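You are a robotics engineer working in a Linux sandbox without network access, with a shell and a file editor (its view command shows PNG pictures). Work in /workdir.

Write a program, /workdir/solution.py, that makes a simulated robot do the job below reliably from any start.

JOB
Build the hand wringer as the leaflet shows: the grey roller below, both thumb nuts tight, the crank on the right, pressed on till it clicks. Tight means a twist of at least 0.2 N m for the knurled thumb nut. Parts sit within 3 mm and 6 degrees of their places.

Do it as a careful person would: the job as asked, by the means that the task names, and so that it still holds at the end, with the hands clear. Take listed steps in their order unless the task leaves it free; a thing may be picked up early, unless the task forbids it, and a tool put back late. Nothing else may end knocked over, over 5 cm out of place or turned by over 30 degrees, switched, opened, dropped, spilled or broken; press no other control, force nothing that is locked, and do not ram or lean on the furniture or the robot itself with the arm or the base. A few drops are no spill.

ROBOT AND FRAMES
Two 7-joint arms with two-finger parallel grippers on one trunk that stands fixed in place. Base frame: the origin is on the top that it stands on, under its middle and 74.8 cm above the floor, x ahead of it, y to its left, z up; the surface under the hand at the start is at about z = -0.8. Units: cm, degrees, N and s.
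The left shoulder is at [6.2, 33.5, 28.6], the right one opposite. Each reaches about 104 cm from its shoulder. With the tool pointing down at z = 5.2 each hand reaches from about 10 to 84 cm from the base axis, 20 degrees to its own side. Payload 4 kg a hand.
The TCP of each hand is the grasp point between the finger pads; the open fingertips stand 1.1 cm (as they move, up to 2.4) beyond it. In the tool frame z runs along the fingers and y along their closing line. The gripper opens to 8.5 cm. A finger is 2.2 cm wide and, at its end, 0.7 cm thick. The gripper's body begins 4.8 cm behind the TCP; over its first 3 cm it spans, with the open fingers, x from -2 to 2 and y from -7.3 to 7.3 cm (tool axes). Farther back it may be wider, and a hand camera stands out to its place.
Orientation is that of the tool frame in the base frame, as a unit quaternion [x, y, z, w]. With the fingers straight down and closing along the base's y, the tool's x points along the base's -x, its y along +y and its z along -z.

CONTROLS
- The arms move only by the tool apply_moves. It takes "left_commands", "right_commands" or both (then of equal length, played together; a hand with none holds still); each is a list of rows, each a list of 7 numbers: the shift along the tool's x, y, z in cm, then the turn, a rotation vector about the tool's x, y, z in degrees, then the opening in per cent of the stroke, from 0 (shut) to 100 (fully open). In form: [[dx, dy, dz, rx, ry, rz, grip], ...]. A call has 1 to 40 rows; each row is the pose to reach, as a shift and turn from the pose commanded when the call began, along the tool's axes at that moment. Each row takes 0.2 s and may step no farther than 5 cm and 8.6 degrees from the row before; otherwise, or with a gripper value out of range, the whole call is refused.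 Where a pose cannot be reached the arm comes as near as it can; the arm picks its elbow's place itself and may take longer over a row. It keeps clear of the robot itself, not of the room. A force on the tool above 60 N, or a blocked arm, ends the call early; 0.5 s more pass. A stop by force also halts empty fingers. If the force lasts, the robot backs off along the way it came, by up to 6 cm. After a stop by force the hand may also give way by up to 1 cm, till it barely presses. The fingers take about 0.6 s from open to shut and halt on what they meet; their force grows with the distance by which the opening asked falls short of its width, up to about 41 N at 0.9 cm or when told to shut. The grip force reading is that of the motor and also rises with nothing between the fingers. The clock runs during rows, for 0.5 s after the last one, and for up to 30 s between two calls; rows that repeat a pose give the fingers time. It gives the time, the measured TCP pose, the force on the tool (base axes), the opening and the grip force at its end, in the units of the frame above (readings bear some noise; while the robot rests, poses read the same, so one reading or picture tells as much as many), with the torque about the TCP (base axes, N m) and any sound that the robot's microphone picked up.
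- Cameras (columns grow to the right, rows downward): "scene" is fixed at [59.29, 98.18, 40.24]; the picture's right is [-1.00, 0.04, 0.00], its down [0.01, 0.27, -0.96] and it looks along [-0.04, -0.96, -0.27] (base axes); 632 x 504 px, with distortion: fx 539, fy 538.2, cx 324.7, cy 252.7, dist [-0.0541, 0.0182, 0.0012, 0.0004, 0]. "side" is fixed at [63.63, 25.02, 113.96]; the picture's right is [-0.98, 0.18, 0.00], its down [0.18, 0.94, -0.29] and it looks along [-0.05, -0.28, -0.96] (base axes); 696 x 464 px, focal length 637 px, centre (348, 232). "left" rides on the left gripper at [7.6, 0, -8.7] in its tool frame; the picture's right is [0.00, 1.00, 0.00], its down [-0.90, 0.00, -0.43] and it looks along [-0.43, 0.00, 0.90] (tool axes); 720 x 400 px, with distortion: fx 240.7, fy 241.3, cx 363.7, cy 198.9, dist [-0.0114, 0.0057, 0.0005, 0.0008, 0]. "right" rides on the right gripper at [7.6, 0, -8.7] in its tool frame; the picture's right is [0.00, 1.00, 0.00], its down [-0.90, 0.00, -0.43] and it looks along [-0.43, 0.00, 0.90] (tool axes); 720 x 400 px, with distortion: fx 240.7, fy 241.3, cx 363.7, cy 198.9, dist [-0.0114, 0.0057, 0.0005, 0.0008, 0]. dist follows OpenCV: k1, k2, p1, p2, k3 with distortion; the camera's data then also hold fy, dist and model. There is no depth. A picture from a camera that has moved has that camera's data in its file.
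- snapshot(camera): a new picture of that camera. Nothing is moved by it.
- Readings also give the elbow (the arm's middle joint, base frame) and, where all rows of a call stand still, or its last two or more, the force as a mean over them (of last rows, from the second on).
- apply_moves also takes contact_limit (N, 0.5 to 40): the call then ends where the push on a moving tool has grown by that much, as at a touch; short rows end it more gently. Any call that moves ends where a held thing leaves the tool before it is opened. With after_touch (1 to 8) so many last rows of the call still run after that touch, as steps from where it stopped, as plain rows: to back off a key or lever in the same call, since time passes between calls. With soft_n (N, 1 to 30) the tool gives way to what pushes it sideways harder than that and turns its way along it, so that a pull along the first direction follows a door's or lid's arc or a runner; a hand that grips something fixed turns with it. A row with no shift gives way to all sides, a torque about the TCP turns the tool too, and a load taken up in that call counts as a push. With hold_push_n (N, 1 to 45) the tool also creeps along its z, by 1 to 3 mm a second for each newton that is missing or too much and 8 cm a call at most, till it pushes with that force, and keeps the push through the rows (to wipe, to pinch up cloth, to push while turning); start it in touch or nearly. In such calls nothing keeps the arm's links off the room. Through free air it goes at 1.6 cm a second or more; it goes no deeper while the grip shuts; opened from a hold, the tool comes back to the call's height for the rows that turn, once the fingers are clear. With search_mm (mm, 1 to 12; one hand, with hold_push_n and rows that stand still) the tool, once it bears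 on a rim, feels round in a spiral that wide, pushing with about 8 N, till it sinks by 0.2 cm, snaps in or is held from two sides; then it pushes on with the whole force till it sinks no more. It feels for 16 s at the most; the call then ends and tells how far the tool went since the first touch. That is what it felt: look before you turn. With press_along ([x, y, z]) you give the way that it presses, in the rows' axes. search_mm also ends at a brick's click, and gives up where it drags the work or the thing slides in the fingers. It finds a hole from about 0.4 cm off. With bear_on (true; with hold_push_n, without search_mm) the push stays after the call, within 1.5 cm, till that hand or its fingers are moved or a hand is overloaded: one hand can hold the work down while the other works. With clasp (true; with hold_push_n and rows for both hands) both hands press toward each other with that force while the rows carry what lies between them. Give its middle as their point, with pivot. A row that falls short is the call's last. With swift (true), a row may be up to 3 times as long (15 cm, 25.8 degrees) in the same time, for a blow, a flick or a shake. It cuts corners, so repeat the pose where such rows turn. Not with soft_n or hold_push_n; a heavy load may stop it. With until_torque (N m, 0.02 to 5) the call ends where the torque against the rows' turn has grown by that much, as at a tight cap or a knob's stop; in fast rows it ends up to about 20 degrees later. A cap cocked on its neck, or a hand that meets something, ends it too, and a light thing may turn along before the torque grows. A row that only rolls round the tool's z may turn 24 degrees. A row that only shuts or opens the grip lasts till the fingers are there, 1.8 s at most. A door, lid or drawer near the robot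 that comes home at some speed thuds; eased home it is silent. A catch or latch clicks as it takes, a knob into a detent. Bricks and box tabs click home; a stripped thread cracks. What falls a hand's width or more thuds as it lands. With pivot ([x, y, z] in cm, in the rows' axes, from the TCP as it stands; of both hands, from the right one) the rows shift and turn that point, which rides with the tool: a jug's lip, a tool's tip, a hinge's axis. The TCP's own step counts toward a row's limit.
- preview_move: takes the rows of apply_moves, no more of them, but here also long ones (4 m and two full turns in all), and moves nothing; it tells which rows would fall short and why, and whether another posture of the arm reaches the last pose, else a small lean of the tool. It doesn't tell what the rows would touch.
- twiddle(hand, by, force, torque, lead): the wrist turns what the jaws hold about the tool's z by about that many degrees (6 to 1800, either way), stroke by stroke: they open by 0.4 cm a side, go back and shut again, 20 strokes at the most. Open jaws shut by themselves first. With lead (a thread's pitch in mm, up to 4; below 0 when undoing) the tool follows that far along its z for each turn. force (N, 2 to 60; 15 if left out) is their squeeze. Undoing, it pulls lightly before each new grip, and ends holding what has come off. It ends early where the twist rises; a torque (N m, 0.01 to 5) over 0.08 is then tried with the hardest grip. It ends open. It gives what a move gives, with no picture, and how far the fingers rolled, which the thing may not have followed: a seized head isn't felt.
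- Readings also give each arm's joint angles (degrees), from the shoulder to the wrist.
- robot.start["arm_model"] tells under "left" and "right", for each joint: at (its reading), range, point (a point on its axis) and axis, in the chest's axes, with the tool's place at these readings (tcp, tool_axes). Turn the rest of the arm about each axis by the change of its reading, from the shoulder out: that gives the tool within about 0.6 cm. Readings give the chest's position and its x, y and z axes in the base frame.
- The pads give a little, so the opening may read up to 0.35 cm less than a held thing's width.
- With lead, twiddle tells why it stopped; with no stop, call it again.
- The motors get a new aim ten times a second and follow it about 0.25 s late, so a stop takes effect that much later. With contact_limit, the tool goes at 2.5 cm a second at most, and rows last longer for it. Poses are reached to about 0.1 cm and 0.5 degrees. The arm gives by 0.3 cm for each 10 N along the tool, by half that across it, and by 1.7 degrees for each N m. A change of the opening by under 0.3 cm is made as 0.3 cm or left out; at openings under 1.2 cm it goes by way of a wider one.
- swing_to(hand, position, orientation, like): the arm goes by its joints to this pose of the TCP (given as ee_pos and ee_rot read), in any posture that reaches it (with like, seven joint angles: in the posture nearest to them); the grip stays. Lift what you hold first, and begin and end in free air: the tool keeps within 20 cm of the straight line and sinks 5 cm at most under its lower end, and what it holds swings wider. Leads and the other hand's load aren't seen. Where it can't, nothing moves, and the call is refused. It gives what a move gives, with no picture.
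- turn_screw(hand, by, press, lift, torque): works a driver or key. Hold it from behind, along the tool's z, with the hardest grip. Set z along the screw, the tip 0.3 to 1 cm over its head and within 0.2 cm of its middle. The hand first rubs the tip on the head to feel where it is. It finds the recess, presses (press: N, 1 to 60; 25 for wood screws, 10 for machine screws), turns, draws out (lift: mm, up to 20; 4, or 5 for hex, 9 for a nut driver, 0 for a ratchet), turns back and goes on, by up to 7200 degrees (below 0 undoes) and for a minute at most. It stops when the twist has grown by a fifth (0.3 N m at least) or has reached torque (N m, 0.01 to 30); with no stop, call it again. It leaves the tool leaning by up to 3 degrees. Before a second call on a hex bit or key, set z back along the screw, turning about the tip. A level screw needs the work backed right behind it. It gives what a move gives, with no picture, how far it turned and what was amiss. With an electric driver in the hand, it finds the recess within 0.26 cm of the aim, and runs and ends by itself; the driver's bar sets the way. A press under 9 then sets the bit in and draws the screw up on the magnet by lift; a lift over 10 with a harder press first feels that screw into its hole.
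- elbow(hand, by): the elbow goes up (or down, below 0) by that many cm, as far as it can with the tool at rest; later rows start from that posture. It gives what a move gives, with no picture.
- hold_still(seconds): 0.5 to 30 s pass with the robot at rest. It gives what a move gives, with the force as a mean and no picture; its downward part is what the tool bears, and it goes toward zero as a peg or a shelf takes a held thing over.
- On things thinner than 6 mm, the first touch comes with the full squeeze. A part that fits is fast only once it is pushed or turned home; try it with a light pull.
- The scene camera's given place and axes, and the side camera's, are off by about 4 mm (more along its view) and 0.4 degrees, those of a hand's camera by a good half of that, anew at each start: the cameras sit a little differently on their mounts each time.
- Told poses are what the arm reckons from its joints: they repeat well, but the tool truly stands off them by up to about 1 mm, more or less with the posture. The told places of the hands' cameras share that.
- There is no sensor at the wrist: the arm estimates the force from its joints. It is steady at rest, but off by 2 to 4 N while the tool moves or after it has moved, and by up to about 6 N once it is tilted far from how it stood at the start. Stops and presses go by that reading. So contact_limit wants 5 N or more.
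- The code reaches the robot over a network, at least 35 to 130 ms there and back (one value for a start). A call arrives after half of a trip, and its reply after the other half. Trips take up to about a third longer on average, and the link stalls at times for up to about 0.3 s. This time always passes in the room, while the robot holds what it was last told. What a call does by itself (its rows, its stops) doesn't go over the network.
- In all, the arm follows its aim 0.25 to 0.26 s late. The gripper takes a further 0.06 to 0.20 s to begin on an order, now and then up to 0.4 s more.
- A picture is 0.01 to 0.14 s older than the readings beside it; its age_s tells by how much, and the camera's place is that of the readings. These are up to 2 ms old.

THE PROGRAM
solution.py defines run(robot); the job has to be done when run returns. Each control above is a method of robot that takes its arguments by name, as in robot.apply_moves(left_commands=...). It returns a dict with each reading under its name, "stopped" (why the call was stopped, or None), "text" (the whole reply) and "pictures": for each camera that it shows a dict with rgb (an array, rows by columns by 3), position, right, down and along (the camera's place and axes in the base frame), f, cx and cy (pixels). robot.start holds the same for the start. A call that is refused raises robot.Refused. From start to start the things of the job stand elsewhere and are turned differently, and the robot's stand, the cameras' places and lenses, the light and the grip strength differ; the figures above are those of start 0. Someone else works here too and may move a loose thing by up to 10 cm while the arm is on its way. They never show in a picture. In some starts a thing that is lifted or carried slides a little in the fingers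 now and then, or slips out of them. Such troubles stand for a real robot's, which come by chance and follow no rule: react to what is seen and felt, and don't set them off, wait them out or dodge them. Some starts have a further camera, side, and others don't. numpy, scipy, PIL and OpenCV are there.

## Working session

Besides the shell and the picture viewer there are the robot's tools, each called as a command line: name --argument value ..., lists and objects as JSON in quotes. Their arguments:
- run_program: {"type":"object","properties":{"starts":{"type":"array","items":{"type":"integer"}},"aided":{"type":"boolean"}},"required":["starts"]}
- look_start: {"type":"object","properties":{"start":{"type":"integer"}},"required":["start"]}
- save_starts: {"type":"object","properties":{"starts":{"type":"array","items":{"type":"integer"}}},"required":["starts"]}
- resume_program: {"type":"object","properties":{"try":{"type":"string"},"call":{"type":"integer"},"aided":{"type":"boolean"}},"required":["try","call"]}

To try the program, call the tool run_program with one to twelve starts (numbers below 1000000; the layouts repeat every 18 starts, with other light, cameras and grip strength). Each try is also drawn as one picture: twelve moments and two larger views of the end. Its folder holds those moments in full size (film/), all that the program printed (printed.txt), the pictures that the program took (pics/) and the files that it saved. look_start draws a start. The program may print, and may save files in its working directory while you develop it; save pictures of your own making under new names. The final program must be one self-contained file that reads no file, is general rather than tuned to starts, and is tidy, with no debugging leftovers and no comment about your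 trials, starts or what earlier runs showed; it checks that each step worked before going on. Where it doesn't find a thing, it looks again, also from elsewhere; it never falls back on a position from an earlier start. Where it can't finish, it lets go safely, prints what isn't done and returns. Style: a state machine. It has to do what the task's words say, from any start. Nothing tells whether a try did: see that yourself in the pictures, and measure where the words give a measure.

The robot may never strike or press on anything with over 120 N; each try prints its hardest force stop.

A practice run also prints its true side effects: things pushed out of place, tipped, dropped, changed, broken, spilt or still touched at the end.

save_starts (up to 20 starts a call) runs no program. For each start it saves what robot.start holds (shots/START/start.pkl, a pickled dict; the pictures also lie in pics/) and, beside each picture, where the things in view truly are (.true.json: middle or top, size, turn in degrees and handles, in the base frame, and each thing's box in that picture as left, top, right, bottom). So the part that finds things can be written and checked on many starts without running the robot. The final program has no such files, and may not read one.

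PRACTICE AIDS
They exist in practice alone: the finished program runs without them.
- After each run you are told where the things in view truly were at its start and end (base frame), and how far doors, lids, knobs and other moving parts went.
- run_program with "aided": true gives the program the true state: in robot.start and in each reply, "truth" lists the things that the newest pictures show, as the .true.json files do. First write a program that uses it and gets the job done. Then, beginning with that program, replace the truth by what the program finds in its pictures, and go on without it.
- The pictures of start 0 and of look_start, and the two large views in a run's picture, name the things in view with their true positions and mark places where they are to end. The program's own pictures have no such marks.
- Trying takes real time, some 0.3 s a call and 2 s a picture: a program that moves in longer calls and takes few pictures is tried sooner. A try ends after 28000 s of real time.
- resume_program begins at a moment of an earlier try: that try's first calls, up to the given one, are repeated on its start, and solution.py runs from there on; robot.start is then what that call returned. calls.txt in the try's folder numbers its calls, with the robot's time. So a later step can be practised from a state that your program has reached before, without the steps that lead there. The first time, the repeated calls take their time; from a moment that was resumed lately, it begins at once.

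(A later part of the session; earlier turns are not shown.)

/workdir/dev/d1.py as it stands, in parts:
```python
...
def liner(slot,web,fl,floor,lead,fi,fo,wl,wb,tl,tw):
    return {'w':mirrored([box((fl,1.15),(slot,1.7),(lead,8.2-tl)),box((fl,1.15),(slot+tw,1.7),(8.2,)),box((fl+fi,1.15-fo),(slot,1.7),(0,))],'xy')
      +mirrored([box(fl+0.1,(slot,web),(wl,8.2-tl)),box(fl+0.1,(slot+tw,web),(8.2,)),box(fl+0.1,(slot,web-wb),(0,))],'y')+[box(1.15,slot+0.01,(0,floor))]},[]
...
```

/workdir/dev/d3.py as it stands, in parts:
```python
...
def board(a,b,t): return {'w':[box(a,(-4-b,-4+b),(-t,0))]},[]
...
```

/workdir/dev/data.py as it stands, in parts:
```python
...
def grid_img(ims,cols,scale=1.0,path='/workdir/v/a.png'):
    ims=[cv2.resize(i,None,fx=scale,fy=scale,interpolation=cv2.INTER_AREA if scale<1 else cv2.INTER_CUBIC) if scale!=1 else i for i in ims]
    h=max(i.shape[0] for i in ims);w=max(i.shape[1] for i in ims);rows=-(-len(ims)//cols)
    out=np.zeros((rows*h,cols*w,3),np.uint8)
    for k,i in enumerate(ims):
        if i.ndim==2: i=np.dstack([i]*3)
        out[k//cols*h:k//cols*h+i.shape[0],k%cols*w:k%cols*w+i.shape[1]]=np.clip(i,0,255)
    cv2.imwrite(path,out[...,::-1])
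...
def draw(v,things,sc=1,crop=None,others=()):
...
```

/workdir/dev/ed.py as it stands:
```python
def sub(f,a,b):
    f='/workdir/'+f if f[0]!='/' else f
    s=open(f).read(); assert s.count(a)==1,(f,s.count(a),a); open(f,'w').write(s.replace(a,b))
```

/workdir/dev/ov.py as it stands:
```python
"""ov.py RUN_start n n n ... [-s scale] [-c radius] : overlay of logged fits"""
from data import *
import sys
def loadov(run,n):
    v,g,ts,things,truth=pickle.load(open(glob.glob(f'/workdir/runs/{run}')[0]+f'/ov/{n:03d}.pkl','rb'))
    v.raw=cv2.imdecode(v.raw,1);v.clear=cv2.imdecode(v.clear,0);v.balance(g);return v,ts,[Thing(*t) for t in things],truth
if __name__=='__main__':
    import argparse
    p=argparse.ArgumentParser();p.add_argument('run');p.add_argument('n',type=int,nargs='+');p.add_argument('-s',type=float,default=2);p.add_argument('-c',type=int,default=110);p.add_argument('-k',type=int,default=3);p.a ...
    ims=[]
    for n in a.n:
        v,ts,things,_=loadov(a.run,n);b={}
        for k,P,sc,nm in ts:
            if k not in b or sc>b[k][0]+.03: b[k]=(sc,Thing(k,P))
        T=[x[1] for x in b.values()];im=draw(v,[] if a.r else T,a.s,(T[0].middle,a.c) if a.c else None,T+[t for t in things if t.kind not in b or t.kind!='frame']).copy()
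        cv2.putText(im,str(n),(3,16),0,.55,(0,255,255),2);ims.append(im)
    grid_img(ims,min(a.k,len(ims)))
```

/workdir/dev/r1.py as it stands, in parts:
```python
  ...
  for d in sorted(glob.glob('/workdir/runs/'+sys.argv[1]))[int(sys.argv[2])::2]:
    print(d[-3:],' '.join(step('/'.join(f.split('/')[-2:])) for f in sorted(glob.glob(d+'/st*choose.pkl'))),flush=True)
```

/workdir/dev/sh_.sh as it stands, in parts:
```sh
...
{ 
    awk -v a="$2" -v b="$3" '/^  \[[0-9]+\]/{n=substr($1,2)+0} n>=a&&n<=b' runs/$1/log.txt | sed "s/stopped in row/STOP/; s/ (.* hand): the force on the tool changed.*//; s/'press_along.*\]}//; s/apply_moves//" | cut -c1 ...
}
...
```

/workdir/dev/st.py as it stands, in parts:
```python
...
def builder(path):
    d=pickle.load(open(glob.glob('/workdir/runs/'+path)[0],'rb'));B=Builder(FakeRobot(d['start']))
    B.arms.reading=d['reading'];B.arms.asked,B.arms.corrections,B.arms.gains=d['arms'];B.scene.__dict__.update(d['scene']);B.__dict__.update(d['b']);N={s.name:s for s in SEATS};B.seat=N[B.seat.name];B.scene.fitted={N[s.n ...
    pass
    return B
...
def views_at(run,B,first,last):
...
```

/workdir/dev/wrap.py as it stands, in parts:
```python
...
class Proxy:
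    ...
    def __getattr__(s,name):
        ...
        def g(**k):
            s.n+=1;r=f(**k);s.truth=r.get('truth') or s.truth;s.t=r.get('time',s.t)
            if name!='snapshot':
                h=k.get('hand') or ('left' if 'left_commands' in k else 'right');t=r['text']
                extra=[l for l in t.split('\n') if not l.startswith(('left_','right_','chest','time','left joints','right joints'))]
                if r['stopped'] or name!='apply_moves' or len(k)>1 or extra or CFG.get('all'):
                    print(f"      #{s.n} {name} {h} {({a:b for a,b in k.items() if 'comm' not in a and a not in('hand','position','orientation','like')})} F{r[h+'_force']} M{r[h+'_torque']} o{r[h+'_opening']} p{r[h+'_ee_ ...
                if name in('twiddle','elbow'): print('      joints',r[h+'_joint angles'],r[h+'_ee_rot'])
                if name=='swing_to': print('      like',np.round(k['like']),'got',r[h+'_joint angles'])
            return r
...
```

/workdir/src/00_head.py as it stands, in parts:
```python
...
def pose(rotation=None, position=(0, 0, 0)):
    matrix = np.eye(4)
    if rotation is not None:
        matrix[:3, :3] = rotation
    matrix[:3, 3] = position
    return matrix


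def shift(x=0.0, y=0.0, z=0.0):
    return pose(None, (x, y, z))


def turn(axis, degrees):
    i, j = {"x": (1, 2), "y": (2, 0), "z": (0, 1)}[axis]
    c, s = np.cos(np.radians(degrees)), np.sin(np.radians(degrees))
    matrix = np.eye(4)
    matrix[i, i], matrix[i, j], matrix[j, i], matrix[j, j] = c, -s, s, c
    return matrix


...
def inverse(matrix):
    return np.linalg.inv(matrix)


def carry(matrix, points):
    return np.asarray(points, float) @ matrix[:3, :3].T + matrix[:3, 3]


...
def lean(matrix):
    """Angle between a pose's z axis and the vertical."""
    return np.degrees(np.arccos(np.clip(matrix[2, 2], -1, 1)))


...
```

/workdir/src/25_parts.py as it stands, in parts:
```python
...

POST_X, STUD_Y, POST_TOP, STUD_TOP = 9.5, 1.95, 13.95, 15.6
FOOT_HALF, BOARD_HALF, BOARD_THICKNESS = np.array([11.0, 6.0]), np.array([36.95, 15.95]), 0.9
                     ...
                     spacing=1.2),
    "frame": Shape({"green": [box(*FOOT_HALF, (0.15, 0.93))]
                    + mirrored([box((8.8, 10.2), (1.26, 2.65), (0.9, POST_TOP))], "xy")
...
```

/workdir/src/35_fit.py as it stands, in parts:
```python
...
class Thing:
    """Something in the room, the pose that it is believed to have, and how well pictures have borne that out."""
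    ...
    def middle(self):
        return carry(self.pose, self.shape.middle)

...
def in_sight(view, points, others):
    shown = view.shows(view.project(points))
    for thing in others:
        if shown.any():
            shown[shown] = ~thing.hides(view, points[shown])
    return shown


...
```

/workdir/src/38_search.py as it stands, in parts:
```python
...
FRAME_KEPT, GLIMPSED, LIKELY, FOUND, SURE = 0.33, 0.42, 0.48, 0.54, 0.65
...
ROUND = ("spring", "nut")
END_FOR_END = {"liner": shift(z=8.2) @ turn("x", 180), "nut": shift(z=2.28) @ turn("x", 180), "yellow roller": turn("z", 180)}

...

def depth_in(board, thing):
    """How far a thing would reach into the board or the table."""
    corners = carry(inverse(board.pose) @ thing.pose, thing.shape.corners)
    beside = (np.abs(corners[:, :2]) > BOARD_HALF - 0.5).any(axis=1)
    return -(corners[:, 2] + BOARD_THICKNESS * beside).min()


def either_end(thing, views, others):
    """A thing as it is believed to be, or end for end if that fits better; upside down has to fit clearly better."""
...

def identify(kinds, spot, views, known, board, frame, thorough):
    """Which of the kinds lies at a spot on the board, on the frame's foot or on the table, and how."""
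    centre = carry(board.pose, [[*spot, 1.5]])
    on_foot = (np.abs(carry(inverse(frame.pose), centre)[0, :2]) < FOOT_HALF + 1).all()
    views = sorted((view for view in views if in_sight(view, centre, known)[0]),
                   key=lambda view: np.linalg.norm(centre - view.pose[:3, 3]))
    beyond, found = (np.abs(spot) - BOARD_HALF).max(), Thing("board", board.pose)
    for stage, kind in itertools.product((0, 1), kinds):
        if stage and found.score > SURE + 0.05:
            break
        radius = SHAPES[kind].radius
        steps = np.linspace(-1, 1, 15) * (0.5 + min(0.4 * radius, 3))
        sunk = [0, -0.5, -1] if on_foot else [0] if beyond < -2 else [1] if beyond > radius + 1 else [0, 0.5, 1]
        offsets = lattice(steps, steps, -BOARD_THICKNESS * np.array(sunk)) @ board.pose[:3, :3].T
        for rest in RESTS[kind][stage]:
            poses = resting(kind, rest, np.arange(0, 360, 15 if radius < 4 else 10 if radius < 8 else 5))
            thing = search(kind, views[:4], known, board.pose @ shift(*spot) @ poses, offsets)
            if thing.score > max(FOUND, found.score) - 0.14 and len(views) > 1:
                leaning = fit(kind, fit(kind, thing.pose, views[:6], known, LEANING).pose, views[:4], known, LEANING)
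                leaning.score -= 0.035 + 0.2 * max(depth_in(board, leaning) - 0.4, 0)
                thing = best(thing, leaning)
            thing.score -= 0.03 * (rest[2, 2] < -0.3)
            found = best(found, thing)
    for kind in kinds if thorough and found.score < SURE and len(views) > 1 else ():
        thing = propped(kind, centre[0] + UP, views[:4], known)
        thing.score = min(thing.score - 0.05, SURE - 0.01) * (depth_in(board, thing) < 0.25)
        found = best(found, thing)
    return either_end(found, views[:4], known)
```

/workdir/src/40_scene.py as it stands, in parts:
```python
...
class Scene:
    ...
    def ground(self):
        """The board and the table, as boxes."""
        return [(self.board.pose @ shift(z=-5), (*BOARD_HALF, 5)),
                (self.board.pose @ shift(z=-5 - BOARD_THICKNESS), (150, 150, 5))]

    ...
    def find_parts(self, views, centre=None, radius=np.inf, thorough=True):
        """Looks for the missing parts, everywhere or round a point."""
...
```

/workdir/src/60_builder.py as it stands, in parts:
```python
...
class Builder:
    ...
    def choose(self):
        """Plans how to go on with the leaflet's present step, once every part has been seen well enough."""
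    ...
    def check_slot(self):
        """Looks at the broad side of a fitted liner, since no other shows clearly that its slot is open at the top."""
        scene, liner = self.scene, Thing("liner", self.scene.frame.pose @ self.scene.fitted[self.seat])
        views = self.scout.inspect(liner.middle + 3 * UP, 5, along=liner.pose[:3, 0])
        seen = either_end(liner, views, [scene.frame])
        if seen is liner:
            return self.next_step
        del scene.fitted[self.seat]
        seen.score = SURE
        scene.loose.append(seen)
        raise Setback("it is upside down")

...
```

```bash
cd /workdir; python3 dev/sum.py 48 | sed 's/fell short[^]]*/short/g' | cut -c1-900; grep -n "thumb nut" runs/048_start222/log.txt | cut -c1-100
```

```text
048_start216 L0 t=946 cpu=89 insp@18 |lLin |rLin |gRol |yRol |lpBlo |rpBlo(park) |rpBlo |lSpr |rSpr |tBar |ltNut feel@173 |rtNut feel@256 |Cra(park) |Cra <snap@356> insp@362 |Cra swx3 [The wringer is built.]
048_start217 L1 t=1073 cpu=156 insp@18 |lLin insp@36 |rLin(park)x2 |rLin insp@79 |gRol |yRol [it touched something over its seat] reco@109 repl@110 |lpBlo |rpBlo |lSpr |rSpr [the fingers did not close on it as expected] reco@164 insp@166 |rSpr |tBar |ltNut feel@216 |rtNut feel@297 |Cra(park) |Cra <snap@397> insp@403 |Cra insp@417 |Cra [The wringer is built.]
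048_start219 L3 t=909 cpu=87 insp@18 |lLin |rLin |gRol |yRol |lpBlo |rpBlo |lSpr |rSpr |tBar |ltNut feel@163 |rtNut(park) |rtNut feel@256 |Cra(park) |Cra feel@349 <snap@354> insp@360 |Cra [The wringer is built.]
048_start220 L4 t=933 cpu=92 |lLin |rLin(park)x2 |rLin insp@71 |gRol |yRol |lpBlo |rpBlo |lSpr |rSpr |tBar |ltNut [the fingers did not close on it as expected] reco@177 insp@179 |ltNut feel@194 |rtNut feel@277 |Cra <snap@363> insp@368 |Cra [there is no clear way for the left arm] reco@373 |Cra [there is no clear way for the left arm] reco@373 |Cra [there is no clear way for the left arm] reco@373 |Cra [there is no clear way for the left arm] reco@373 |Cra swx3 insp@385 |Cra [The wringer is built.]
048_start221 L5 t=979 cpu=96 |lLin |rLin insp@49 |gRol |yRol |lpBlo |rpBlo [it slipped out of the fingers] reco@104 insp@106 |rpBlo(park) |rpBlo repl@133 |lSpr |rSpr |tBar |ltNut [it slipped out of the fingers] reco@188 insp@190 |ltNut feel@205 |rtNut(park) |rtNut feel@297 |Cra <snap@385> insp@391 |Cra sw [The wringer is built.]
048_start222 L6 t=1367 cpu=262 insp@18 |lLin(park) |lLin <thud@40> [the left arm short] reco@40 insp@42 |lLin |rLin(park) |rLin |gRol |yRol feel@118 feel@121 |lpBlo |rpBlo |lSpr |rSpr |tBar repl@187 |ltNut <thud@201> [the right arm short] reco@201 insp@203 |ltNut(park) |ltNut repl@235 |ltNut <thud@247> [the right arm short] reco@247 insp@249 |ltNut(park) |ltNut <thud@275> [the left arm short] reco@275 insp@277 |ltNut(park) |ltNut repl@304 |ltNut repl@317 |ltNut repl@330 feel@336 [it binds before it is down] reco@406 insp@408 |ltNut [it slipped out of the fingers] reco@417 insp@419 |ltNut feel@428 [it is not on its stud] reco@442 insp@444 |ltNut [it slipped out of the fingers] reco@453 insp@455 |ltNut [it slipped out
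048_start223 L7 t=892 cpu=81 |lLin |rLin |gRol |yRol |lpBlo |rpBlo(park) |rpBlo [it slipped out of the fingers] reco@108 insp@110 |rpBlo |lSpr |rSpr |tBar(park) [the left arm short] reco@161 insp@163 |tBar |ltNut feel@191 |rtNut feel@272 |Cra <snap@360> insp@366 |Cra [The wringer is built.]
048_start224 L8 t=910 cpu=88 |lLin |rLin insp@51 |gRol |yRol |lpBlo |rpBlo |lSpr |rSpr |tBar |ltNut feel@167 |rtNut feel@249 |Cra feel@333 <snap@340> insp@346 |Cra insp@359 |Cra [The wringer is built.]
048_start225 L9 t=894 cpu=86 |lLin |rLin(park)x2 |rLin |gRol |yRol |lpBlo |rpBlo |lSpr |rSpr |tBar |ltNut feel@179 |rtNut feel@260 |Cra <snap@349> insp@355 |Cra insp@369 |Cra [The wringer is built.]
291:== left thumb nut: right cost 2.9 fitting True lean 0>0 w2.58
299:left thumb nut: the right arm fell short by 19.5 cm: stopped in row 4 (right hand): the held thi
304:== left thumb nut: left cost 12.9 fitting False lean 0>0 w2.58
317:== left thumb nut: right cost 3.2 fitting True lean 0>0 w2.58
335:== left thumb nut: right cost 3.0 fitting True lean 0>0 w2.58
343:left thumb nut: the right arm fell short by 2.9 cm: stopped in row 19 (right hand): the held thi
351:== left thumb nut: left cost 15.6 fitting False lean 30>14 w2.58
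364:== left thumb nut: left cost 6.2 fitting True lean 46>0 w2.58
372:left thumb nut: the left arm fell short by 8.1 cm: stopped in row 19 (left hand): the held thing
380:== left thumb nut: left cost 13.6 fitting False lean 3>0 w2.58
393:== left thumb nut: right cost 3.8 fitting True lean 0>0 w2.58
411:== left thumb nut: right cost 3.5 fitting True lean 0>0 w2.58
429:== left thumb nut: right cost 3.5 fitting True lean 0>0 w2.58
575:left thumb nut: it binds before it is down
582:== left thumb nut: right cost 4.4 fitting True lean 2>0 w2.58
590:left thumb nut: it slipped out of the fingers
598:== left thumb nut: right cost 4.3 fitting True lean 1>0 w2.58
626:left thumb nut: it is not on its stud
633:== left thumb nut: right cost 4.5 fitting True lean 1>0 w2.58
641:left thumb nut: it slipped out of the fingers
649:== left thumb nut: right cost 4.4 fitting True lean 1>0 w2.58
657:left thumb nut: it slipped out of the fingers
664:== left thumb nut: right cost 4.4 fitting True lean 1>0 w2.58
692:left thumb nut: it binds before it is down
695:Not done: left thumb nut, right thumb nut, crank
```

```bash
cd /workdir && sed -n 268,470p runs/048_start222/log.txt | sed "s/stopped in row/STOP/; s/ (.* hand): the force on the tool changed.*//; s/'press_along.*\]}//; s/apply_moves//; s/ M\[[^]]*\]//; s/cpu=[0-9]*//" | cut -c1-170 | grep -v "fit frame\|\] lift\|\] grip\|\] choose"
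```

```text
  [185] carry_over t=500  
    search bar 0.62
    search bar 0.69
  [187] replan t=504  [3.41 0.07 2.18]
  [187] carry_over t=504  
    search bar 0.69
    search bar 0.69
  [189] align t=506  [3.67 0.09 0.48]
      #190  right {'contact_limit': 8.0} F[0.5, 0.5, -2.6] o1.6 p[43.14, -2.26, 20.15] 
    search bar 0.70
    search bar 0.70
  [191] insert t=508  [1.99 0.03 0.3 ]
      #192  right {'contact_limit': 8.0} F[0.1, -0.9, -1.9] o1.6 p[43.16, -2.28, 18.38] STOP 16
  [192] release t=512  [0.21 0.06 0.63]
    search bar 0.78
    search bar 0.81
  [195] next_step t=514  
== left thumb nut: right cost 2.9 fitting True lean 0>0 w2.58
  [195] approach t=514  
    search nut 0.86
      #198  right {'contact_limit': 8.0} F[-0.8, -0.6, 1.3] o4.64 p[48.15, 15.61, 3.28] 
  [200] carry_over t=530  
      #201  right {} F[0.4, -1.6, 2.1] o0.0 p[48.54, 10.29, 21.15] heard: thud | STOP 4 (right hand): the held thing left the tool; the commanded pose is now the measured
left thumb nut: the right arm fell short by 19.5 cm: STOP 4 (right hand): the held thing left the tool; the commanded pose is now the measured one
  [201] recover t=531  [ 3.04 19.48  1.72]
  [203] inspect t=534  
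    identify nut 0.77 at[49.1 21.9 -0.3] lean0
== left thumb nut: left cost 12.9 fitting False lean 0>0 w2.58
  [215] approach t=555  
    search nut 0.84
      #219  left {'contact_limit': 8.0} F[2.2, 0.1, 0.8] o3.71 p[49.19, 21.86, 2.19] 
  [221] carry_over t=582  
    search nut 0.77
    search nut 0.78
  [223] set_down t=585  
      #224  left {'contact_limit': 5} F[1.1, 0.3, 3.3] o2.53 p[25.85, 0.87, 3.47] 
    search nut 0.77
== left thumb nut: right cost 3.2 fitting True lean 0>0 w2.58
  [227] approach t=592  
    search nut 0.72
      #231  right {'contact_limit': 8.0} F[0.0, 1.9, -0.7] o4.61 p[25.74, 0.99, 3.28] 
  [233] carry_over t=614  
    search nut 0.59
    search nut 0.77
  [235] replan t=617  [2.51 0.16 1.34]
  [235] carry_over t=617  
    search nut 0.77
    search nut 0.78
  [237] set_down t=632  
      #238  right {'contact_limit': 5} F[0.0, 0.1, -2.4] o2.53 p[56.0, -22.48, 3.52] 
    search nut 0.77
== left thumb nut: right cost 3.0 fitting True lean 0>0 w2.58
  [241] approach t=638  
    search nut 0.77
      #244  right {'contact_limit': 8.0} F[-0.7, 1.4, -1.2] o4.64 p[56.17, -22.26, 3.25] 
  [246] carry_over t=655  
      #247  right {} F[-1.5, -2.4, -0.3] o0.0 p[50.61, -11.58, 20.48] heard: thud | STOP 19 (right hand): the held thing left the tool; the commanded pose is now the meas
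left thumb nut: the right arm fell short by 2.9 cm: STOP 19 (right hand): the held thing left the tool; the commanded pose is now the measured one
  [247] recover t=659  [2.37 2.81 0.57]
  [249] inspect t=662  
    search nut 0.17
    search nut 0.19
    identify nut 0.81 at[ 53.  -12.8   0.6] lean0
== left thumb nut: left cost 15.6 fitting False lean 30>14 w2.58
  [257] approach t=676  
    search nut 0.84
      #261  left {'contact_limit': 8.0} F[1.1, -0.1, 2.9] o4.64 p[60.51, 12.84, 2.24] 
  [263] carry_over t=702  
    search nut 0.75
    search nut 0.78
  [265] set_down t=704  
      #266  left {'contact_limit': 5} F[1.5, 0.5, 1.9] o2.53 p[50.24, 9.64, 3.26] STOP 10
    search nut 0.80
== left thumb nut: left cost 6.2 fitting True lean 46>0 w2.58
  [269] approach t=711  
    search nut 0.81
      #272  left {'contact_limit': 8.0} F[2.7, -0.1, 4.3] o4.64 p[51.45, 11.01, 2.94] 
  [274] carry_over t=730  
      #275  left {} F[2.3, 0.1, 2.0] o0.0 p[50.38, -1.26, 20.5] heard: thud | STOP 19 (left hand): the held thing left the tool; the commanded pose is now the measured on
left thumb nut: the left arm fell short by 8.1 cm: STOP 19 (left hand): the held thing left the tool; the commanded pose is now the measured one
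  [275] recover t=734  [ 2.48  7.58 17.49]
  [277] inspect t=737  
    search nut 0.15
    search nut 0.20
    identify nut 0.73 at[50.2  4.1  0.7] lean3
== left thumb nut: left cost 13.6 fitting False lean 3>0 w2.58
  [285] approach t=746  
    search nut 0.83
      #288  left {'contact_limit': 8.0} F[2.2, -0.9, 1.7] o4.64 p[50.35, 4.12, 3.2] 
  [290] carry_over t=770  
    search nut 0.71
    search nut 0.74
  [292] set_down t=777  
      #293  left {'contact_limit': 5} F[1.8, -0.4, 1.6] o2.56 p[21.15, 4.6, 3.37] 
    search nut 0.75
== left thumb nut: right cost 3.8 fitting True lean 0>0 w2.58
  [296] approach t=783  
    search nut 0.74
      #300  right {'contact_limit': 8.0} F[-0.1, -0.6, -0.1] o4.61 p[20.86, 4.56, 3.21] 
  [302] carry_over t=810  
    search nut 0.64
    search nut 0.77
  [304] replan t=814  [ 2.99  0.43 27.14]
  [304] carry_over t=814  
    search nut 0.77
    search nut 0.77
  [306] set_down t=824  
      #307  right {'contact_limit': 5} F[-2.9, -0.1, -0.3] o2.56 p[58.28, -23.97, 3.62] STOP 6
    search nut 0.83
== left thumb nut: right cost 3.5 fitting True lean 0>0 w2.58
  [310] approach t=829  
    search nut 0.76
      #313  right {'contact_limit': 8.0} F[1.0, 2.9, 0.3] o4.64 p[57.23, -23.24, 3.23] 
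  [315] carry_over t=844  
    search nut 0.60
    search nut 0.76
  [317] replan t=847  [ 2.86  0.5  27.67]
  [317] carry_over t=847  
    search nut 0.79
    search nut 0.80
  [319] set_down t=857  
      #320  right {'contact_limit': 5} F[0.8, 1.9, 0.4] o2.59 p[58.43, -24.0, 3.65] STOP 6
    search nut 0.81
== left thumb nut: right cost 3.5 fitting True lean 0>0 w2.58
  [323] approach t=862  
    search nut 0.79
      #326  right {'contact_limit': 8.0} F[-0.8, 1.1, 0.6] o4.61 p[57.73, -23.44, 3.17] 
  [328] carry_over t=881  
    search nut 0.63
    search nut 0.76
  [330] replan t=886  [2.37 0.2  0.18]
  [330] carry_over t=886  
    search nut 0.76
    search nut 0.77
  [332] align t=887  [2.94 0.03 0.23]
      #333 elbow right {'by': 20} F[-0.6, -1.9, -1.3] o2.59 p[49.04, -9.02, 21.51] right hand out of reach, approached as far as the arm can: row 1
      joints [18.5, 30.7, -16.9, 84.1, 9.3, 66.9, 45.8] [0.751, 0.66, -0.002, 0.0]
      #334  right {'contact_limit': 8.0} F[-1.5, -0.1, 0.4] o2.59 p[49.0, -9.06, 19.78] 
    search nut 0.75
    search nut 0.76
  [335] insert t=890  [1.23 0.03 0.13]
      #336  right {'contact_limit': 8.0} F[-1.8, 1.5, 0.9] o2.59 p[49.02, -9.07, 18.61] STOP 16
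  [336] feel t=894  [0.06 0.01 0.13]
      #337  right {'hold_push_n': 8.0, 'search_mm': 2,  F[-2.9, -2.2, 7.9] o2.59 p[49.02, -9.07, 18.52] the right tool went since the first touch: [0.01, 0.0, -0.08]
  [337] ease t=912  [-0.03  0.03  0.47]
  [340] spin t=914  
      p [49.01 -9.08 18.52] F [0.4 0.6 4.4] j7 [18.4 44.5] ecc [-0.19 -0.05  2.55] misfit [-0.03  0.02  0.49] []
  [341] centre t=919  
      p [49.02 -9.57 18.21] F [-1.1  1.6 -0.6] j7 [ 59.5 -53.6] ecc [-0.29 -0.14  2.24] misfit [-0.03  0.02  0.49] []
    search nut 0.70
    search nut 0.71
  [345] tighten t=924  
      p [48.92 -9.22 18.34] F [-1.2 -0.4  0.5] j7 [-8.9 51. ] ecc [-0.04  0.01  2.24] misfit [0.04 0.01 0.52] []
      #346 twiddle right {'by': 180, 'torque': 0.25, 'force': 20, 'lead': 1.0} F[-0.4, 1.0, 0.4] o3.84 p[49.05, -9.37, 18.31] fingers rolled: 180.0 | strokes: 2
      joints [21.4, 31.8, -11.5, 87.9, 7.1, 61.1, -87.0] [0.898, -0.441, 0.0, 0.001]
  [346] centre t=933  
      p [49.05 -9.37 18.31] F [-0.4  1.   0.4] j7 [ 21.4 -87. ] ecc [-0.16 -0.    2.21] misfit [0.04 0.01 0.52] []
    search nut 0.71
```

```bash
cd /workdir && sed -n 470,695p runs/048_start222/log.txt | sed "s/stopped in row/STOP/; s/ (.* hand): the force on the tool changed.*//; s/'press_along.*\]}//; s/apply_moves//; s/cpu=[0-9]*//; s/j7 \[[^]]*\]//; s/'lead': 1.0//" | cut -c1-210 | grep -v "\] lift\|\] grip\|\] choose\|joints" | awk '/centre t/{getline; next} {print}' | grep -v "\] tighten" | awk '/search nut/{printf "%s ",$3; next} /fit frame/{printf "F%s ",$3; next} {print}'
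```

```text
0.71 0.72       p [48.97 -9.32 18.27] F [-0.4 -0.4  0.1]  ecc [0.06 0.01 2.23] misfit [-0.03  0.01  0.32] []
      #351 twiddle right {'by': 180, 'torque': 0.25, 'force': 20, } F[-0.3, 0.4, -2.7] M[0.06, 0.14, -0.11] o3.84 p[49.01, -9.37, 18.21] fingers rolled: 180.0 | strokes: 2
F0.70 0.72 0.72       p [48.95 -9.27 18.21] F [-0.7 -1.9  0.7]  ecc [-0.    0.01  2.21] misfit [-0.06  0.    0.14] []
      #356 twiddle right {'by': 180, 'torque': 0.25, 'force': 20, } F[-0.9, 0.4, -0.6] M[-0.1, -0.04, -0.1] o3.84 p[48.97, -9.31, 18.16] fingers rolled: 180.0 | strokes: 2
F0.69 0.73 0.73       p [48.89 -9.3  18.16] F [-2.  -0.7  0.2]  ecc [0.01 0.06 2.19] misfit [-0.07  0.02  0.31] []
      #361 twiddle right {'by': 180, 'torque': 0.25, 'force': 20, } F[0.4, -1.1, 0.2] M[0.23, 0.0, 0.0] o3.84 p[48.99, -9.34, 18.13] fingers rolled: 180.0 | strokes: 2
F0.70 0.72 0.73       p [48.96 -9.27 18.1 ] F [-0.5  1.4  0.3]  ecc [ 0.02 -0.02  2.2 ] misfit [-0.12  0.    0.5 ] []
      #366 twiddle right {'by': 180, 'torque': 0.25, 'force': 20, } F[-0.7, 0.5, 1.1] M[-0.04, 0.08, -0.05] o3.84 p[48.92, -9.3, 18.13] fingers rolled: 180.0 | strokes: 2
F0.69 0.69 0.71       p [49.03 -9.26 18.15] F [-0.7  0.9  0.5]  ecc [ 0.03 -0.09  2.27] misfit [-0.15  0.01  0.31] []
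      #371 twiddle right {'by': 180, 'torque': 0.25, 'force': 20, } F[0.6, 0.4, 0.9] M[-0.06, 0.19, 0.05] o3.84 p[49.0, -9.33, 18.02] fingers rolled: 180.0 | strokes: 2
F0.71 0.69 0.73       p [48.91 -9.22 18.2 ] F [ 0.3  1.2 -0.3]  ecc [-0.05 -0.02  2.34] misfit [-0.19  0.01  0.47] []
      #376 twiddle right {'by': 180, 'torque': 0.25, 'force': 20, } F[-0.4, 0.6, -0.1] M[-0.04, 0.13, -0.09] o3.84 p[49.02, -9.39, 18.06] fingers rolled: 180.0 | strokes: 2
F0.71 0.66 0.72       p [48.99 -9.34 17.97] F [ 1.6 -0.8 -0.6]  ecc [ 0.07 -0.    2.23] misfit [-0.29  0.03  1.12] []
      #381 twiddle right {'by': 180, 'torque': 0.25, 'force': 20, } F[0.7, -0.3, -0.7] M[0.13, 0.2, -0.16] o3.84 p[48.94, -9.28, 17.91] fingers rolled: 180.0 | strokes: 2
F0.68 0.65 0.71       p [48.88 -9.27 17.91] F [-0.2  0.2 -0.2]  ecc [-0.05  0.06  2.23] misfit [-0.32  0.03  1.2 ] []
      #386 twiddle right {'by': 180, 'torque': 0.25, 'force': 20, } F[-1.4, -0.3, -1.0] M[0.26, -0.11, -0.01] o3.84 p[49.0, -9.37, 17.88] fingers rolled: 180.0 | strokes: 2
F0.68 0.58 0.71       p [48.98 -9.28 17.86] F [-0.7 -1.3  0.1]  ecc [ 0.03 -0.03  2.21] misfit [-0.37  0.03  0.88] []
      #391 twiddle right {'by': 180, 'torque': 0.25, 'force': 20, } F[-0.3, 0.3, -1.8] M[-0.05, 0.01, 0.03] o3.84 p[48.94, -9.32, 17.84] fingers rolled: 180.0 | strokes: 2
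F0.69 0.55 0.72       p [48.85 -9.32 17.83] F [-2.6  0.3 -0.4]  ecc [-0.03  0.08  2.22] misfit [-0.43  0.03  1.46] []
      #396 twiddle right {'by': 180, 'torque': 0.25, 'force': 20, } F[-0.6, 1.0, -0.4] M[0.03, -0.09, -0.03] o3.84 p[49.04, -9.41, 17.78] fingers rolled: 180.0 | strokes: 2
F0.67 0.51 0.72       p [48.86 -9.23 17.75] F [-1.5 -0.8 -1. ]  ecc [-0.07 -0.    2.22] misfit [-0.48  0.04  1.58] []
      #401 twiddle right {'by': 180, 'torque': 0.25, 'force': 20, } F[-0.3, -1.3, 0.0] M[0.22, 0.04, 0.02] o3.84 p[48.96, -9.29, 17.76] fingers rolled: 71.0 | strokes: 3 | stopped: the twist at the wrist rose t
      #402 twiddle right {'by': 30, 'torque': 0.38, 'force': 60, } F[0.1, 0.1, -0.1] M[0.14, -0.01, -0.04] o3.84 p[48.95, -9.31, 17.74] fingers rolled: 30.0 | strokes: 2
      #403 twiddle right {'by': 30, 'torque': 0.25, 'force': 20, } F[0.2, -0.1, -0.1] M[0.06, 0.24, -0.09] o3.84 p[48.92, -9.32, 17.73] fingers rolled: 0.0 | strokes: 2 | stopped: the twist at the wrist rose to
F0.75 0.48 0.75 left thumb nut: it binds before it is down
  [406] recover t=1124  
  [408] inspect t=1127  
F0.66 0.57 0.69 == left thumb nut: right cost 4.4 fitting True lean 2>0 w2.58
  [412] approach t=1135  
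0.60       #415  right {'contact_limit': 8.0} F[-0.6, -2.0, 1.0] M[0.3, 0.22, -0.11] o4.64 p[48.97, -9.32, 17.59] 
      #417  right {} F[1.1, -1.3, 0.5] M[0.29, 0.26, 0.02] o0.0 p[49.0, -9.33, 20.46] STOP 3 (right hand): the held thing left the tool; the commanded pose is now the measured one
  [417] carry_over t=1151  
left thumb nut: it slipped out of the fingers
  [417] recover t=1151  [2.36 0.17 1.35]
  [419] inspect t=1153  
F0.61     search frame 0.62
0.39 0.69 == left thumb nut: right cost 4.3 fitting True lean 1>0 w2.58
  [423] approach t=1157  
0.62       #426  right {'contact_limit': 8.0} F[-1.3, 1.6, 1.1] M[-0.16, -0.21, -0.16] o4.64 p[48.74, -9.6, 17.5] 
  [427] insert t=1164  [-0.38  0.33  1.92]
      #428  right {'contact_limit': 8.0} F[-0.7, -0.6, 1.4] M[0.12, 0.22, -0.06] o2.59 p[48.77, -9.55, 17.63] STOP 6
  [428] feel t=1166  [-0.36  0.36  0.48]
      #429  right {'hold_push_n': 8.0, 'search_mm': 2,  F[0.9, 3.7, 7.2] M[0.16, -0.16, -0.1] o2.56 p[48.77, -9.56, 17.61] the right tool went since the first touch: [0.0, 0.0, -0.01]
  [429] ease t=1184  [-0.38  0.34  0.35]
  [432] spin t=1187  
      p [48.77 -9.54 17.61] F [-0.1  1.3  5.7]  ecc [0.   0.   1.98] misfit [-0.38  0.32  0.35] []
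F0.74 0.45 0.58       p [48.89 -9.49 17.94] F [-0.1  0.1 -0.3]  ecc [ 0.13 -0.06  2.01] misfit [-0.21  0.19  3.2 ] []
      #438 twiddle right {'by': 180, 'torque': 0.25, 'force': 20, } F[-0.4, 0.1, 0.7] M[0.08, 0.01, -0.19] o3.9 p[48.91, -9.48, 17.96] fingers rolled: 2.0 | strokes: 2 | stopped: the twist at the wrist rose to 
      #439 twiddle right {'by': 30, 'torque': 0.38, 'force': 60, } F[-1.1, 0.2, 1.4] M[0.2, -0.06, -0.16] o3.84 p[48.91, -9.48, 17.95] fingers rolled: 1.0 | strokes: 2 | stopped: the twist at the wrist rose to 
F0.72 0.47 0.59 left thumb nut: it is not on its stud
  [442] recover t=1223  
  [444] inspect t=1226  
F0.65 0.53 0.73 == left thumb nut: right cost 4.5 fitting True lean 1>0 w2.58
  [448] approach t=1231  
0.63       #451  right {'contact_limit': 8.0} F[-1.6, 0.2, 0.4] M[0.12, 0.0, -0.01] o4.64 p[48.74, -9.59, 17.57] 
      #453  right {} F[-0.7, 0.4, 1.7] M[-0.01, 0.17, 0.04] o0.0 p[48.8, -9.58, 20.57] STOP 3 (right hand): the held thing left the tool; the commanded pose is now the measured one
  [453] carry_over t=1247  
left thumb nut: it slipped out of the fingers
  [453] recover t=1247  [2.39 0.12 0.91]
  [455] inspect t=1250  
F0.64     search frame 0.65
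0.61 0.73 == left thumb nut: right cost 4.4 fitting True lean 1>0 w2.58
  [459] approach t=1259  
0.82       #462  right {'contact_limit': 8.0} F[0.4, -0.3, -0.9] M[0.16, 0.22, -0.02] o4.61 p[48.67, -9.55, 17.68] 
      #464  right {} F[-1.1, 0.5, 0.0] M[0.11, 0.01, 0.03] o0.0 p[48.69, -9.5, 20.69] STOP 3 (right hand): the held thing left the tool; the commanded pose is now the measured one
  [464] carry_over t=1278  
left thumb nut: it slipped out of the fingers
  [464] recover t=1278  [2.47 0.09 0.5 ]
  [466] inspect t=1281  
F0.65 0.58 0.71 == left thumb nut: right cost 4.4 fitting True lean 1>0 w2.58
  [470] approach t=1288  
0.81       #473  right {'contact_limit': 8.0} F[-0.8, -0.3, 0.1] M[0.15, -0.06, 0.04] o4.64 p[48.47, -9.79, 17.64] 
  [474] insert t=1306  [-0.48  0.12  0.93]
      #475  right {'contact_limit': 8.0} F[-0.1, -1.6, 0.8] M[-0.04, -0.3, -0.08] o2.56 p[48.49, -9.76, 17.66] 
  [475] feel t=1308  [-0.48  0.12  0.42]
      #476  right {'hold_push_n': 8.0, 'search_mm': 2,  F[5.8, -4.4, 5.1] M[-0.04, 0.16, -0.19] o2.53 p[48.51, -9.67, 17.58] the right tool went since the first touch: [0.0, 0.12, -0.06]
  [476] ease t=1325  [-0.56  0.12  1.17]
  [479] spin t=1328  
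      p [48.51 -9.67 17.58] F [ 3.3 -2.5  3.8]  ecc [0.07 0.   2.09] misfit [-0.56  0.11  1.  ] []
F0.66 0.44 0.65       p [48.5  -9.73 17.62] F [ 0.9  1.4 -1. ]  ecc [0.06 0.01 2.1 ] misfit [-0.44  0.04  1.68] []
      #485 twiddle right {'by': 180, 'torque': 0.25, 'force': 20, } F[-3.1, 0.3, -0.8] M[0.02, -0.21, -0.14] o3.84 p[48.55, -9.74, 17.63] fingers rolled: 2.0 | strokes: 2 | stopped: the twist at the wrist rose 
      #486 twiddle right {'by': 30, 'torque': 0.38, 'force': 60, } F[0.2, 0.3, -1.9] M[0.08, 0.09, -0.02] o3.84 p[48.54, -9.73, 17.62] fingers rolled: 1.0 | strokes: 2 | stopped: the twist at the wrist rose to 
F0.72 0.39 0.51 left thumb nut: it binds before it is down
  [489] give_up t=1364  
  [491] finish t=1367  
Not done: left thumb nut, right thumb nut, crank
```

```bash
cd /workdir/dev && cat > t.py <<'E'
from ov import *
FL=shift(z=2.28)@turn('x',180);sp=(.2,.2,.2,2,2,2);ims=[]
for f in sorted(glob.glob('/workdir/runs/048_start222/ov/*.pkl')):
    n=int(f[-7:-4])
    if not 195<n<340: continue
    v,ts,things,_=loadov('048_start222',n);c=[t for t in ts if t[0]=='nut']
    if not c: continue
    k,P=max(c,key=lambda t:t[2])[:2];t=Thing(k,P);oth=[o for o in things if not(o.kind==k and np.linalg.norm(o.middle-t.middle)<2)]
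    a=fit(k,P,[v],oth,sp);b=fit(k,P@FL,[v],oth,sp);print(n,f'{a.score:.2f} {b.score:.2f}',end=' | ')
    if n in(197,218,230,235,243,260,304,330) or len(ims)<0:
        for T in([],[b]):
            im=draw(v,T,4,(t.middle,40),T).copy();cv2.putText(im,str(n),(3,16),0,.55,(0,255,255),2);ims.append(im)
grid_img(ims,4)
E
python3 t.py
```

```text
197 0.87 0.68 | 218 0.84 0.84 | 223 0.79 0.72 | 227 0.80 0.80 | 230 0.74 0.74 | 235 0.77 0.76 | 237 0.78 0.82 | 241 0.79 0.79 | 243 0.80 0.79 | 260 0.85 0.71 | 265 0.78 0.65 | 269 0.81 0.67 | 271 0.82 0.66 | 287 0.83 0.81 | 292 0.74 0.80 | 296 0.76 0.75 | 299 0.76 0.73 | 304 0.79 0.72 | 306 0.77 0.72 | 310 0.84 0.80 | 312 0.79 0.78 | 317 0.76 0.70 | 319 0.79 0.72 | 323 0.82 0.80 | 325 0.81 0.78 | 330 0.76 0.74 | 332 0.78 0.76 | 335 0.76 0.75 | 
```

View /workdir/v/a.png

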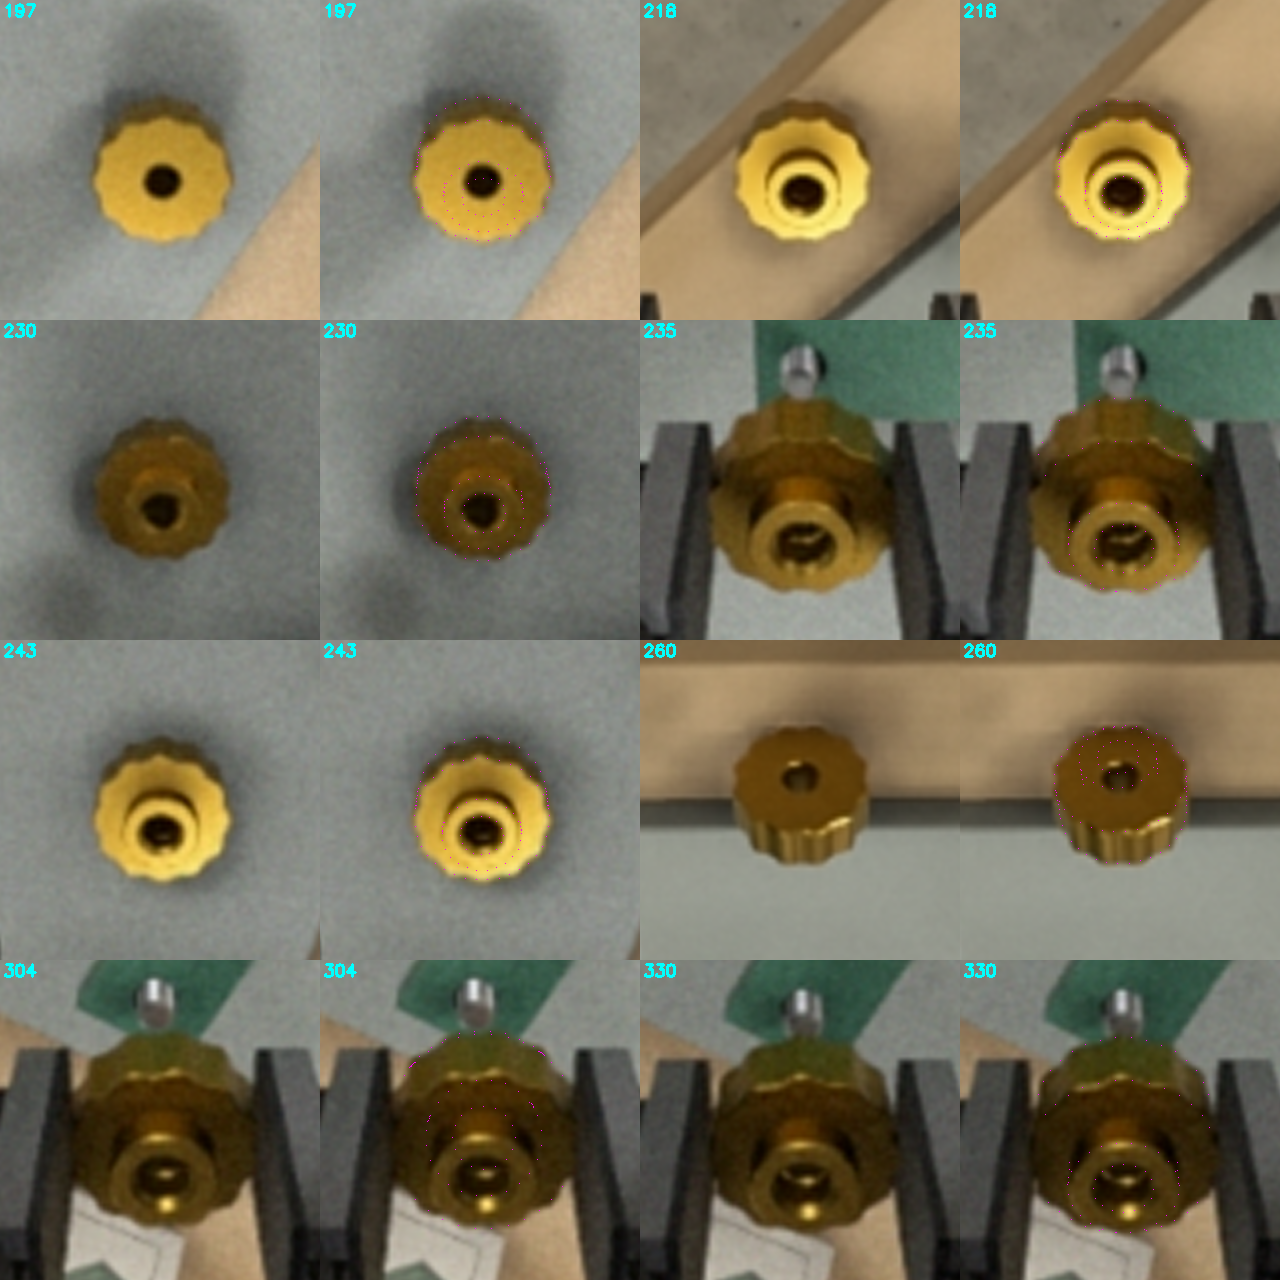

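```bash
cd /workdir/dev && cat > t.py <<'E'
from st import *
import re
sp=(.2,.2,.2,2,2,2);k='nut';FL=shift(z=2.28)@turn('x',180)
def show(B,V,near=99):
    out=[]
    for t in [t for t in B.scene.loose if t.kind==k and abs(t.pose[2,2])>.9]:
        oth=B.scene.things(t);v=sorted((v for v in V if in_sight(v,t.middle[None],oth)[0]),key=lambda v:np.linalg.norm(t.middle-v.pose[:3,3]))[:4]
        if not v or np.linalg.norm(t.middle-v[0].pose[:3,3])>near: continue
        P=t.pose if t.pose[2,2]>0 else t.pose@FL
        a=fit(k,P,v,oth,sp);b=fit(k,P@FL,v,oth,sp)
        out.append(f'{"" if t.pose[2,2]>0 else "UD"}{100*a.score:.0f}{100*(b.score-a.score):+.0f}@{np.linalg.norm(t.middle-v[0].pose[:3,3]):.0f}z{(inverse(B.scene.board.pose)@a.pose)[2,3]:.2f}')
    return out
S=[];I=[]
for d in sorted(glob.glob('/workdir/runs/0[34]?_*')):
    run=d.split('/')[-1];fs=sorted(glob.glob(d+'/st*choose.pkl'))
    if not fs or int(run[:3])<34: continue
    n=int(fs[0].split('/st')[-1][:3]);T=open(d+'/log.txt').read()
    try:
      if n<40 and int(run[:3])>43: B=builder(fs[0][14:]);S+=show(B,views_at(run,B,0,n))
      for m in re.finditer(r'\[(\d+)\] inspect t=.*\n((?:    .*\n)*)  \[(\d+)\] choose',T):
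        if 'identify nut' in m[2]:
            B=builder(f'{run}/st{int(m[3]):03d}_choose.pkl');I+=[run[1:3]+'_'+run[9:]+':'+o for o in show(B,views_at(run,B,int(m[1])+1,int(m[3])),30)]
    except Exception as e: print(run,repr(e)[:60])
print(' '.join(S));print(' '.join(I))
E
python3 t.py
```

```text
91-20@31z0.05 83-20@32z0.05 89-19@30z0.02 84-20@30z-0.00 86-20@32z-0.01 85-18@31z0.15 89-20@32z0.09 83-19@34z0.12 90-19@29z0.13 86-18@31z0.05 77-17@33z0.17 91-19@34z0.11 81-17@32z0.02 91-18@29z0.09 72-19@29z0.07 83-21@31z0.07 81-20@32z0.04 67-17@27z0.17 75-16@28z0.11 83-17@29z0.16 67-15@32z0.08 80-19@31z0.07 73-17@31z0.06 74-19@32z0.12 86-20@31z0.05 75-16@39z0.03 68-16@30z0.13 67-15@30z0.14 85-21@31z0.09 79-17@29z0.05 75-17@34z0.09 75-20@32z0.09 87-20@31z0.04 77-18@39z0.03 92-20@30z-0.01 91-20@33z0.04 87-19@32z0.02 78-17@33z0.10 88-19@30z0.02 63-5@32z-0.83 88-19@29z0.07 85-21@30z0.17 91-21@31z0.08 87-20@34z0.16 83-20@33z0.09 84-15@30z-0.12 80-20@31z-0.08 88-18@29z-0.01 79-18@34z0.13 88-19@28z0.06 79-17@28z0.13
34_14:87-19@20z0.01 34_7:86-19@21z0.04 37_116:73-15@20z0.11 41_121:85-10@27z0.03 41_121:80-16@21z0.00 42_130:84-15@22z0.04 42_130:89-17@20z0.03 43_128:82-15@21z0.02 43_129:54-14@22z0.10 44_136:71-14@24z-0.10 44_136:82-16@23z-0.08 44_136:85-16@21z0.02 44_136:UD67+3@19z-0.89 44_136:85-17@21z0.04 44_140:80-18@17z0.07 45_146:81-16@24z-0.03 48_219:81-15@26z0.09 48_220:82-8@24z0.04 48_220:79-13@17z0.03 48_221:87-16@20z-0.07 48_222:80-1@28z-1.50 48_222:81-0@19z-0.64 48_222:76+0@28z-0.47 48_222:76-2@18z-0.52
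```

```bash
cd /workdir/dev && python3 - <<'E'
from ed import sub
s=open('/workdir/src/38_search.py').read()
a=s.index('def depth_in');b=s.index('def identify(')
s=s[:a]+'''def depth_in(board, frame, thing):
    """How far a thing would reach into the board, the table or the frame's foot."""
    corners, on_frame = (carry(inverse(ground.pose) @ thing.pose, thing.shape.corners) for ground in (board, frame))
    beside = (np.abs(corners[:, :2]) > BOARD_HALF - 0.5).any(axis=1)
    on_foot = (np.abs(on_frame[:, :2]) < FOOT_HALF - 0.5).all(axis=1)
    return (FOOT_TOP * on_foot - BOARD_THICKNESS * beside - corners[:, 2]).max()


def end_for_end(thing, views, others):
    """A thing turned end for end, with a score that is above the thing's own if it fits better so."""
    flip, handicap = LOOKALIKES[thing.kind]
    kept, turned = (fit(thing.kind, place, views, others, (0.2, 0.2, 0.2, 2, 2, 2)) for place in (thing.pose, thing.pose @ flip))
    turned.score += thing.score - kept.score + handicap * turned.pose[2, 2]
    return turned


'''+s[b:]
s=s.replace('''    return either_end(found, views[:4], known)''','''    ends = [found, end_for_end(found, views[:4], known)] if found.kind in LOOKALIKES else [found]
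    return max(ends, key=lambda end: end.score - 0.08 * abs(depth_in(board, frame, end)))''')
s=s.replace('depth_in(board, leaning)','depth_in(board, frame, leaning)').replace('depth_in(board, thing)','depth_in(board, frame, thing)')
a=s.index('END_FOR_END =');b=s.index('\n',a)
s=s[:a]+'''# Parts that look much the same end for end: that turn, and how much better they have to fit upside down.
LOOKALIKES = {"liner": (shift(z=8.2) @ turn("x", 180), 0.04), "nut": (shift(z=2.28) @ turn("x", 180), -0.07),
              "yellow roller": (turn("z", 180), 0)}'''+s[b:]
open('/workdir/src/38_search.py','w').write(s)
sub('src/25_parts.py','POST_X, STUD_Y, POST_TOP, STUD_TOP = 9.5, 1.95, 13.95, 15.6','POST_X, STUD_Y, FOOT_TOP, POST_TOP, STUD_TOP = 9.5, 1.95, 0.93, 13.95, 15.6')
sub('src/25_parts.py','box(*FOOT_HALF, (0.15, 0.93))','box(*FOOT_HALF, (0.15, FOOT_TOP))')
sub('src/60_builder.py','''        seen = either_end(liner, views, [scene.frame])
        if seen is liner:
            return self.next_step
        del scene.fitted[self.seat]
        seen.score = SURE
        scene.loose.append(seen)
''','''        turned = end_for_end(liner, views, [scene.frame])
        if turned.score < liner.score:
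            return self.next_step
        del scene.fitted[self.seat]
        turned.score = SURE
        scene.loose.append(turned)
''')
E
cat > t.py <<'E'
from st import *
import re
for run in('048_start222','044_start136','048_start220','048_start221'):
    d='/workdir/runs/'+run;T=open(d+'/log.txt').read()
    for m in re.finditer(r'\[(\d+)\] inspect t=.*\n((?:    .*\n)*)  \[(\d+)\] choose',T):
        if 'identify nut' in m[2]:
            A=builder(f'{run}/st{int(m[3]):03d}_choose.pkl');B=builder(f'{run}/st{int(m[1]):03d}_inspect.pkl');V=views_at(run,B,int(m[1])+1,int(m[3]));n=len(B.scene.loose)
            B.scene.find_parts(V,B.sought.middle,16)
            print(run,m[1],[(t.kind,t.middle.round(1),round(lean(t.pose)),round(t.score,2)) for t in A.scene.loose[n:]+B.scene.loose[n:]],flush=True)
E
python3 t.py | sed 's/np.float64//g; s/array//g'
```

```text
048_start222 203 [('nut', ([49.1, 21.9, -0.3]), 0, (0.77)), ('nut', ([49.1, 21.9,  0.3]), 180, (0.71))]
048_start222 249 [('nut', ([ 53. , -12.8,   0.6]), 0, (0.81)), ('nut', ([ 53. , -12.8,   1.2]), 180, (0.78))]
048_start222 277 [('nut', ([50.2,  4.1,  0.7]), 3, (0.73)), ('nut', ([50.2,  4.1,  1.2]), 180, (0.71))]
044_start136 167 [('nut', ([49. , 10.4,  0.7]), 0, (0.82)), ('nut', ([49. , 10.4,  0.7]), 0, (0.82))]
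044_start136 188 [('nut', ([52. , 21.7,  0.3]), 156, 0.65), ('nut', ([52. , 21.7,  0.3]), 156, (0.64))]
044_start136 286 [('nut', ([52.8, 13.6,  0.7]), 0, (0.85)), ('nut', ([52.8, 13.6,  0.7]), 0, (0.85))]
048_start220 179 [('nut', ([57.1, 12.3,  1. ]), 0, (0.78)), ('nut', ([57.1, 12.3,  1. ]), 0, (0.77))]
048_start221 190 [('nut', ([61.5,  2.4,  1.7]), 44, (0.81)), ('nut', ([61.5,  2.4,  1.7]), 44, (0.81))]
```

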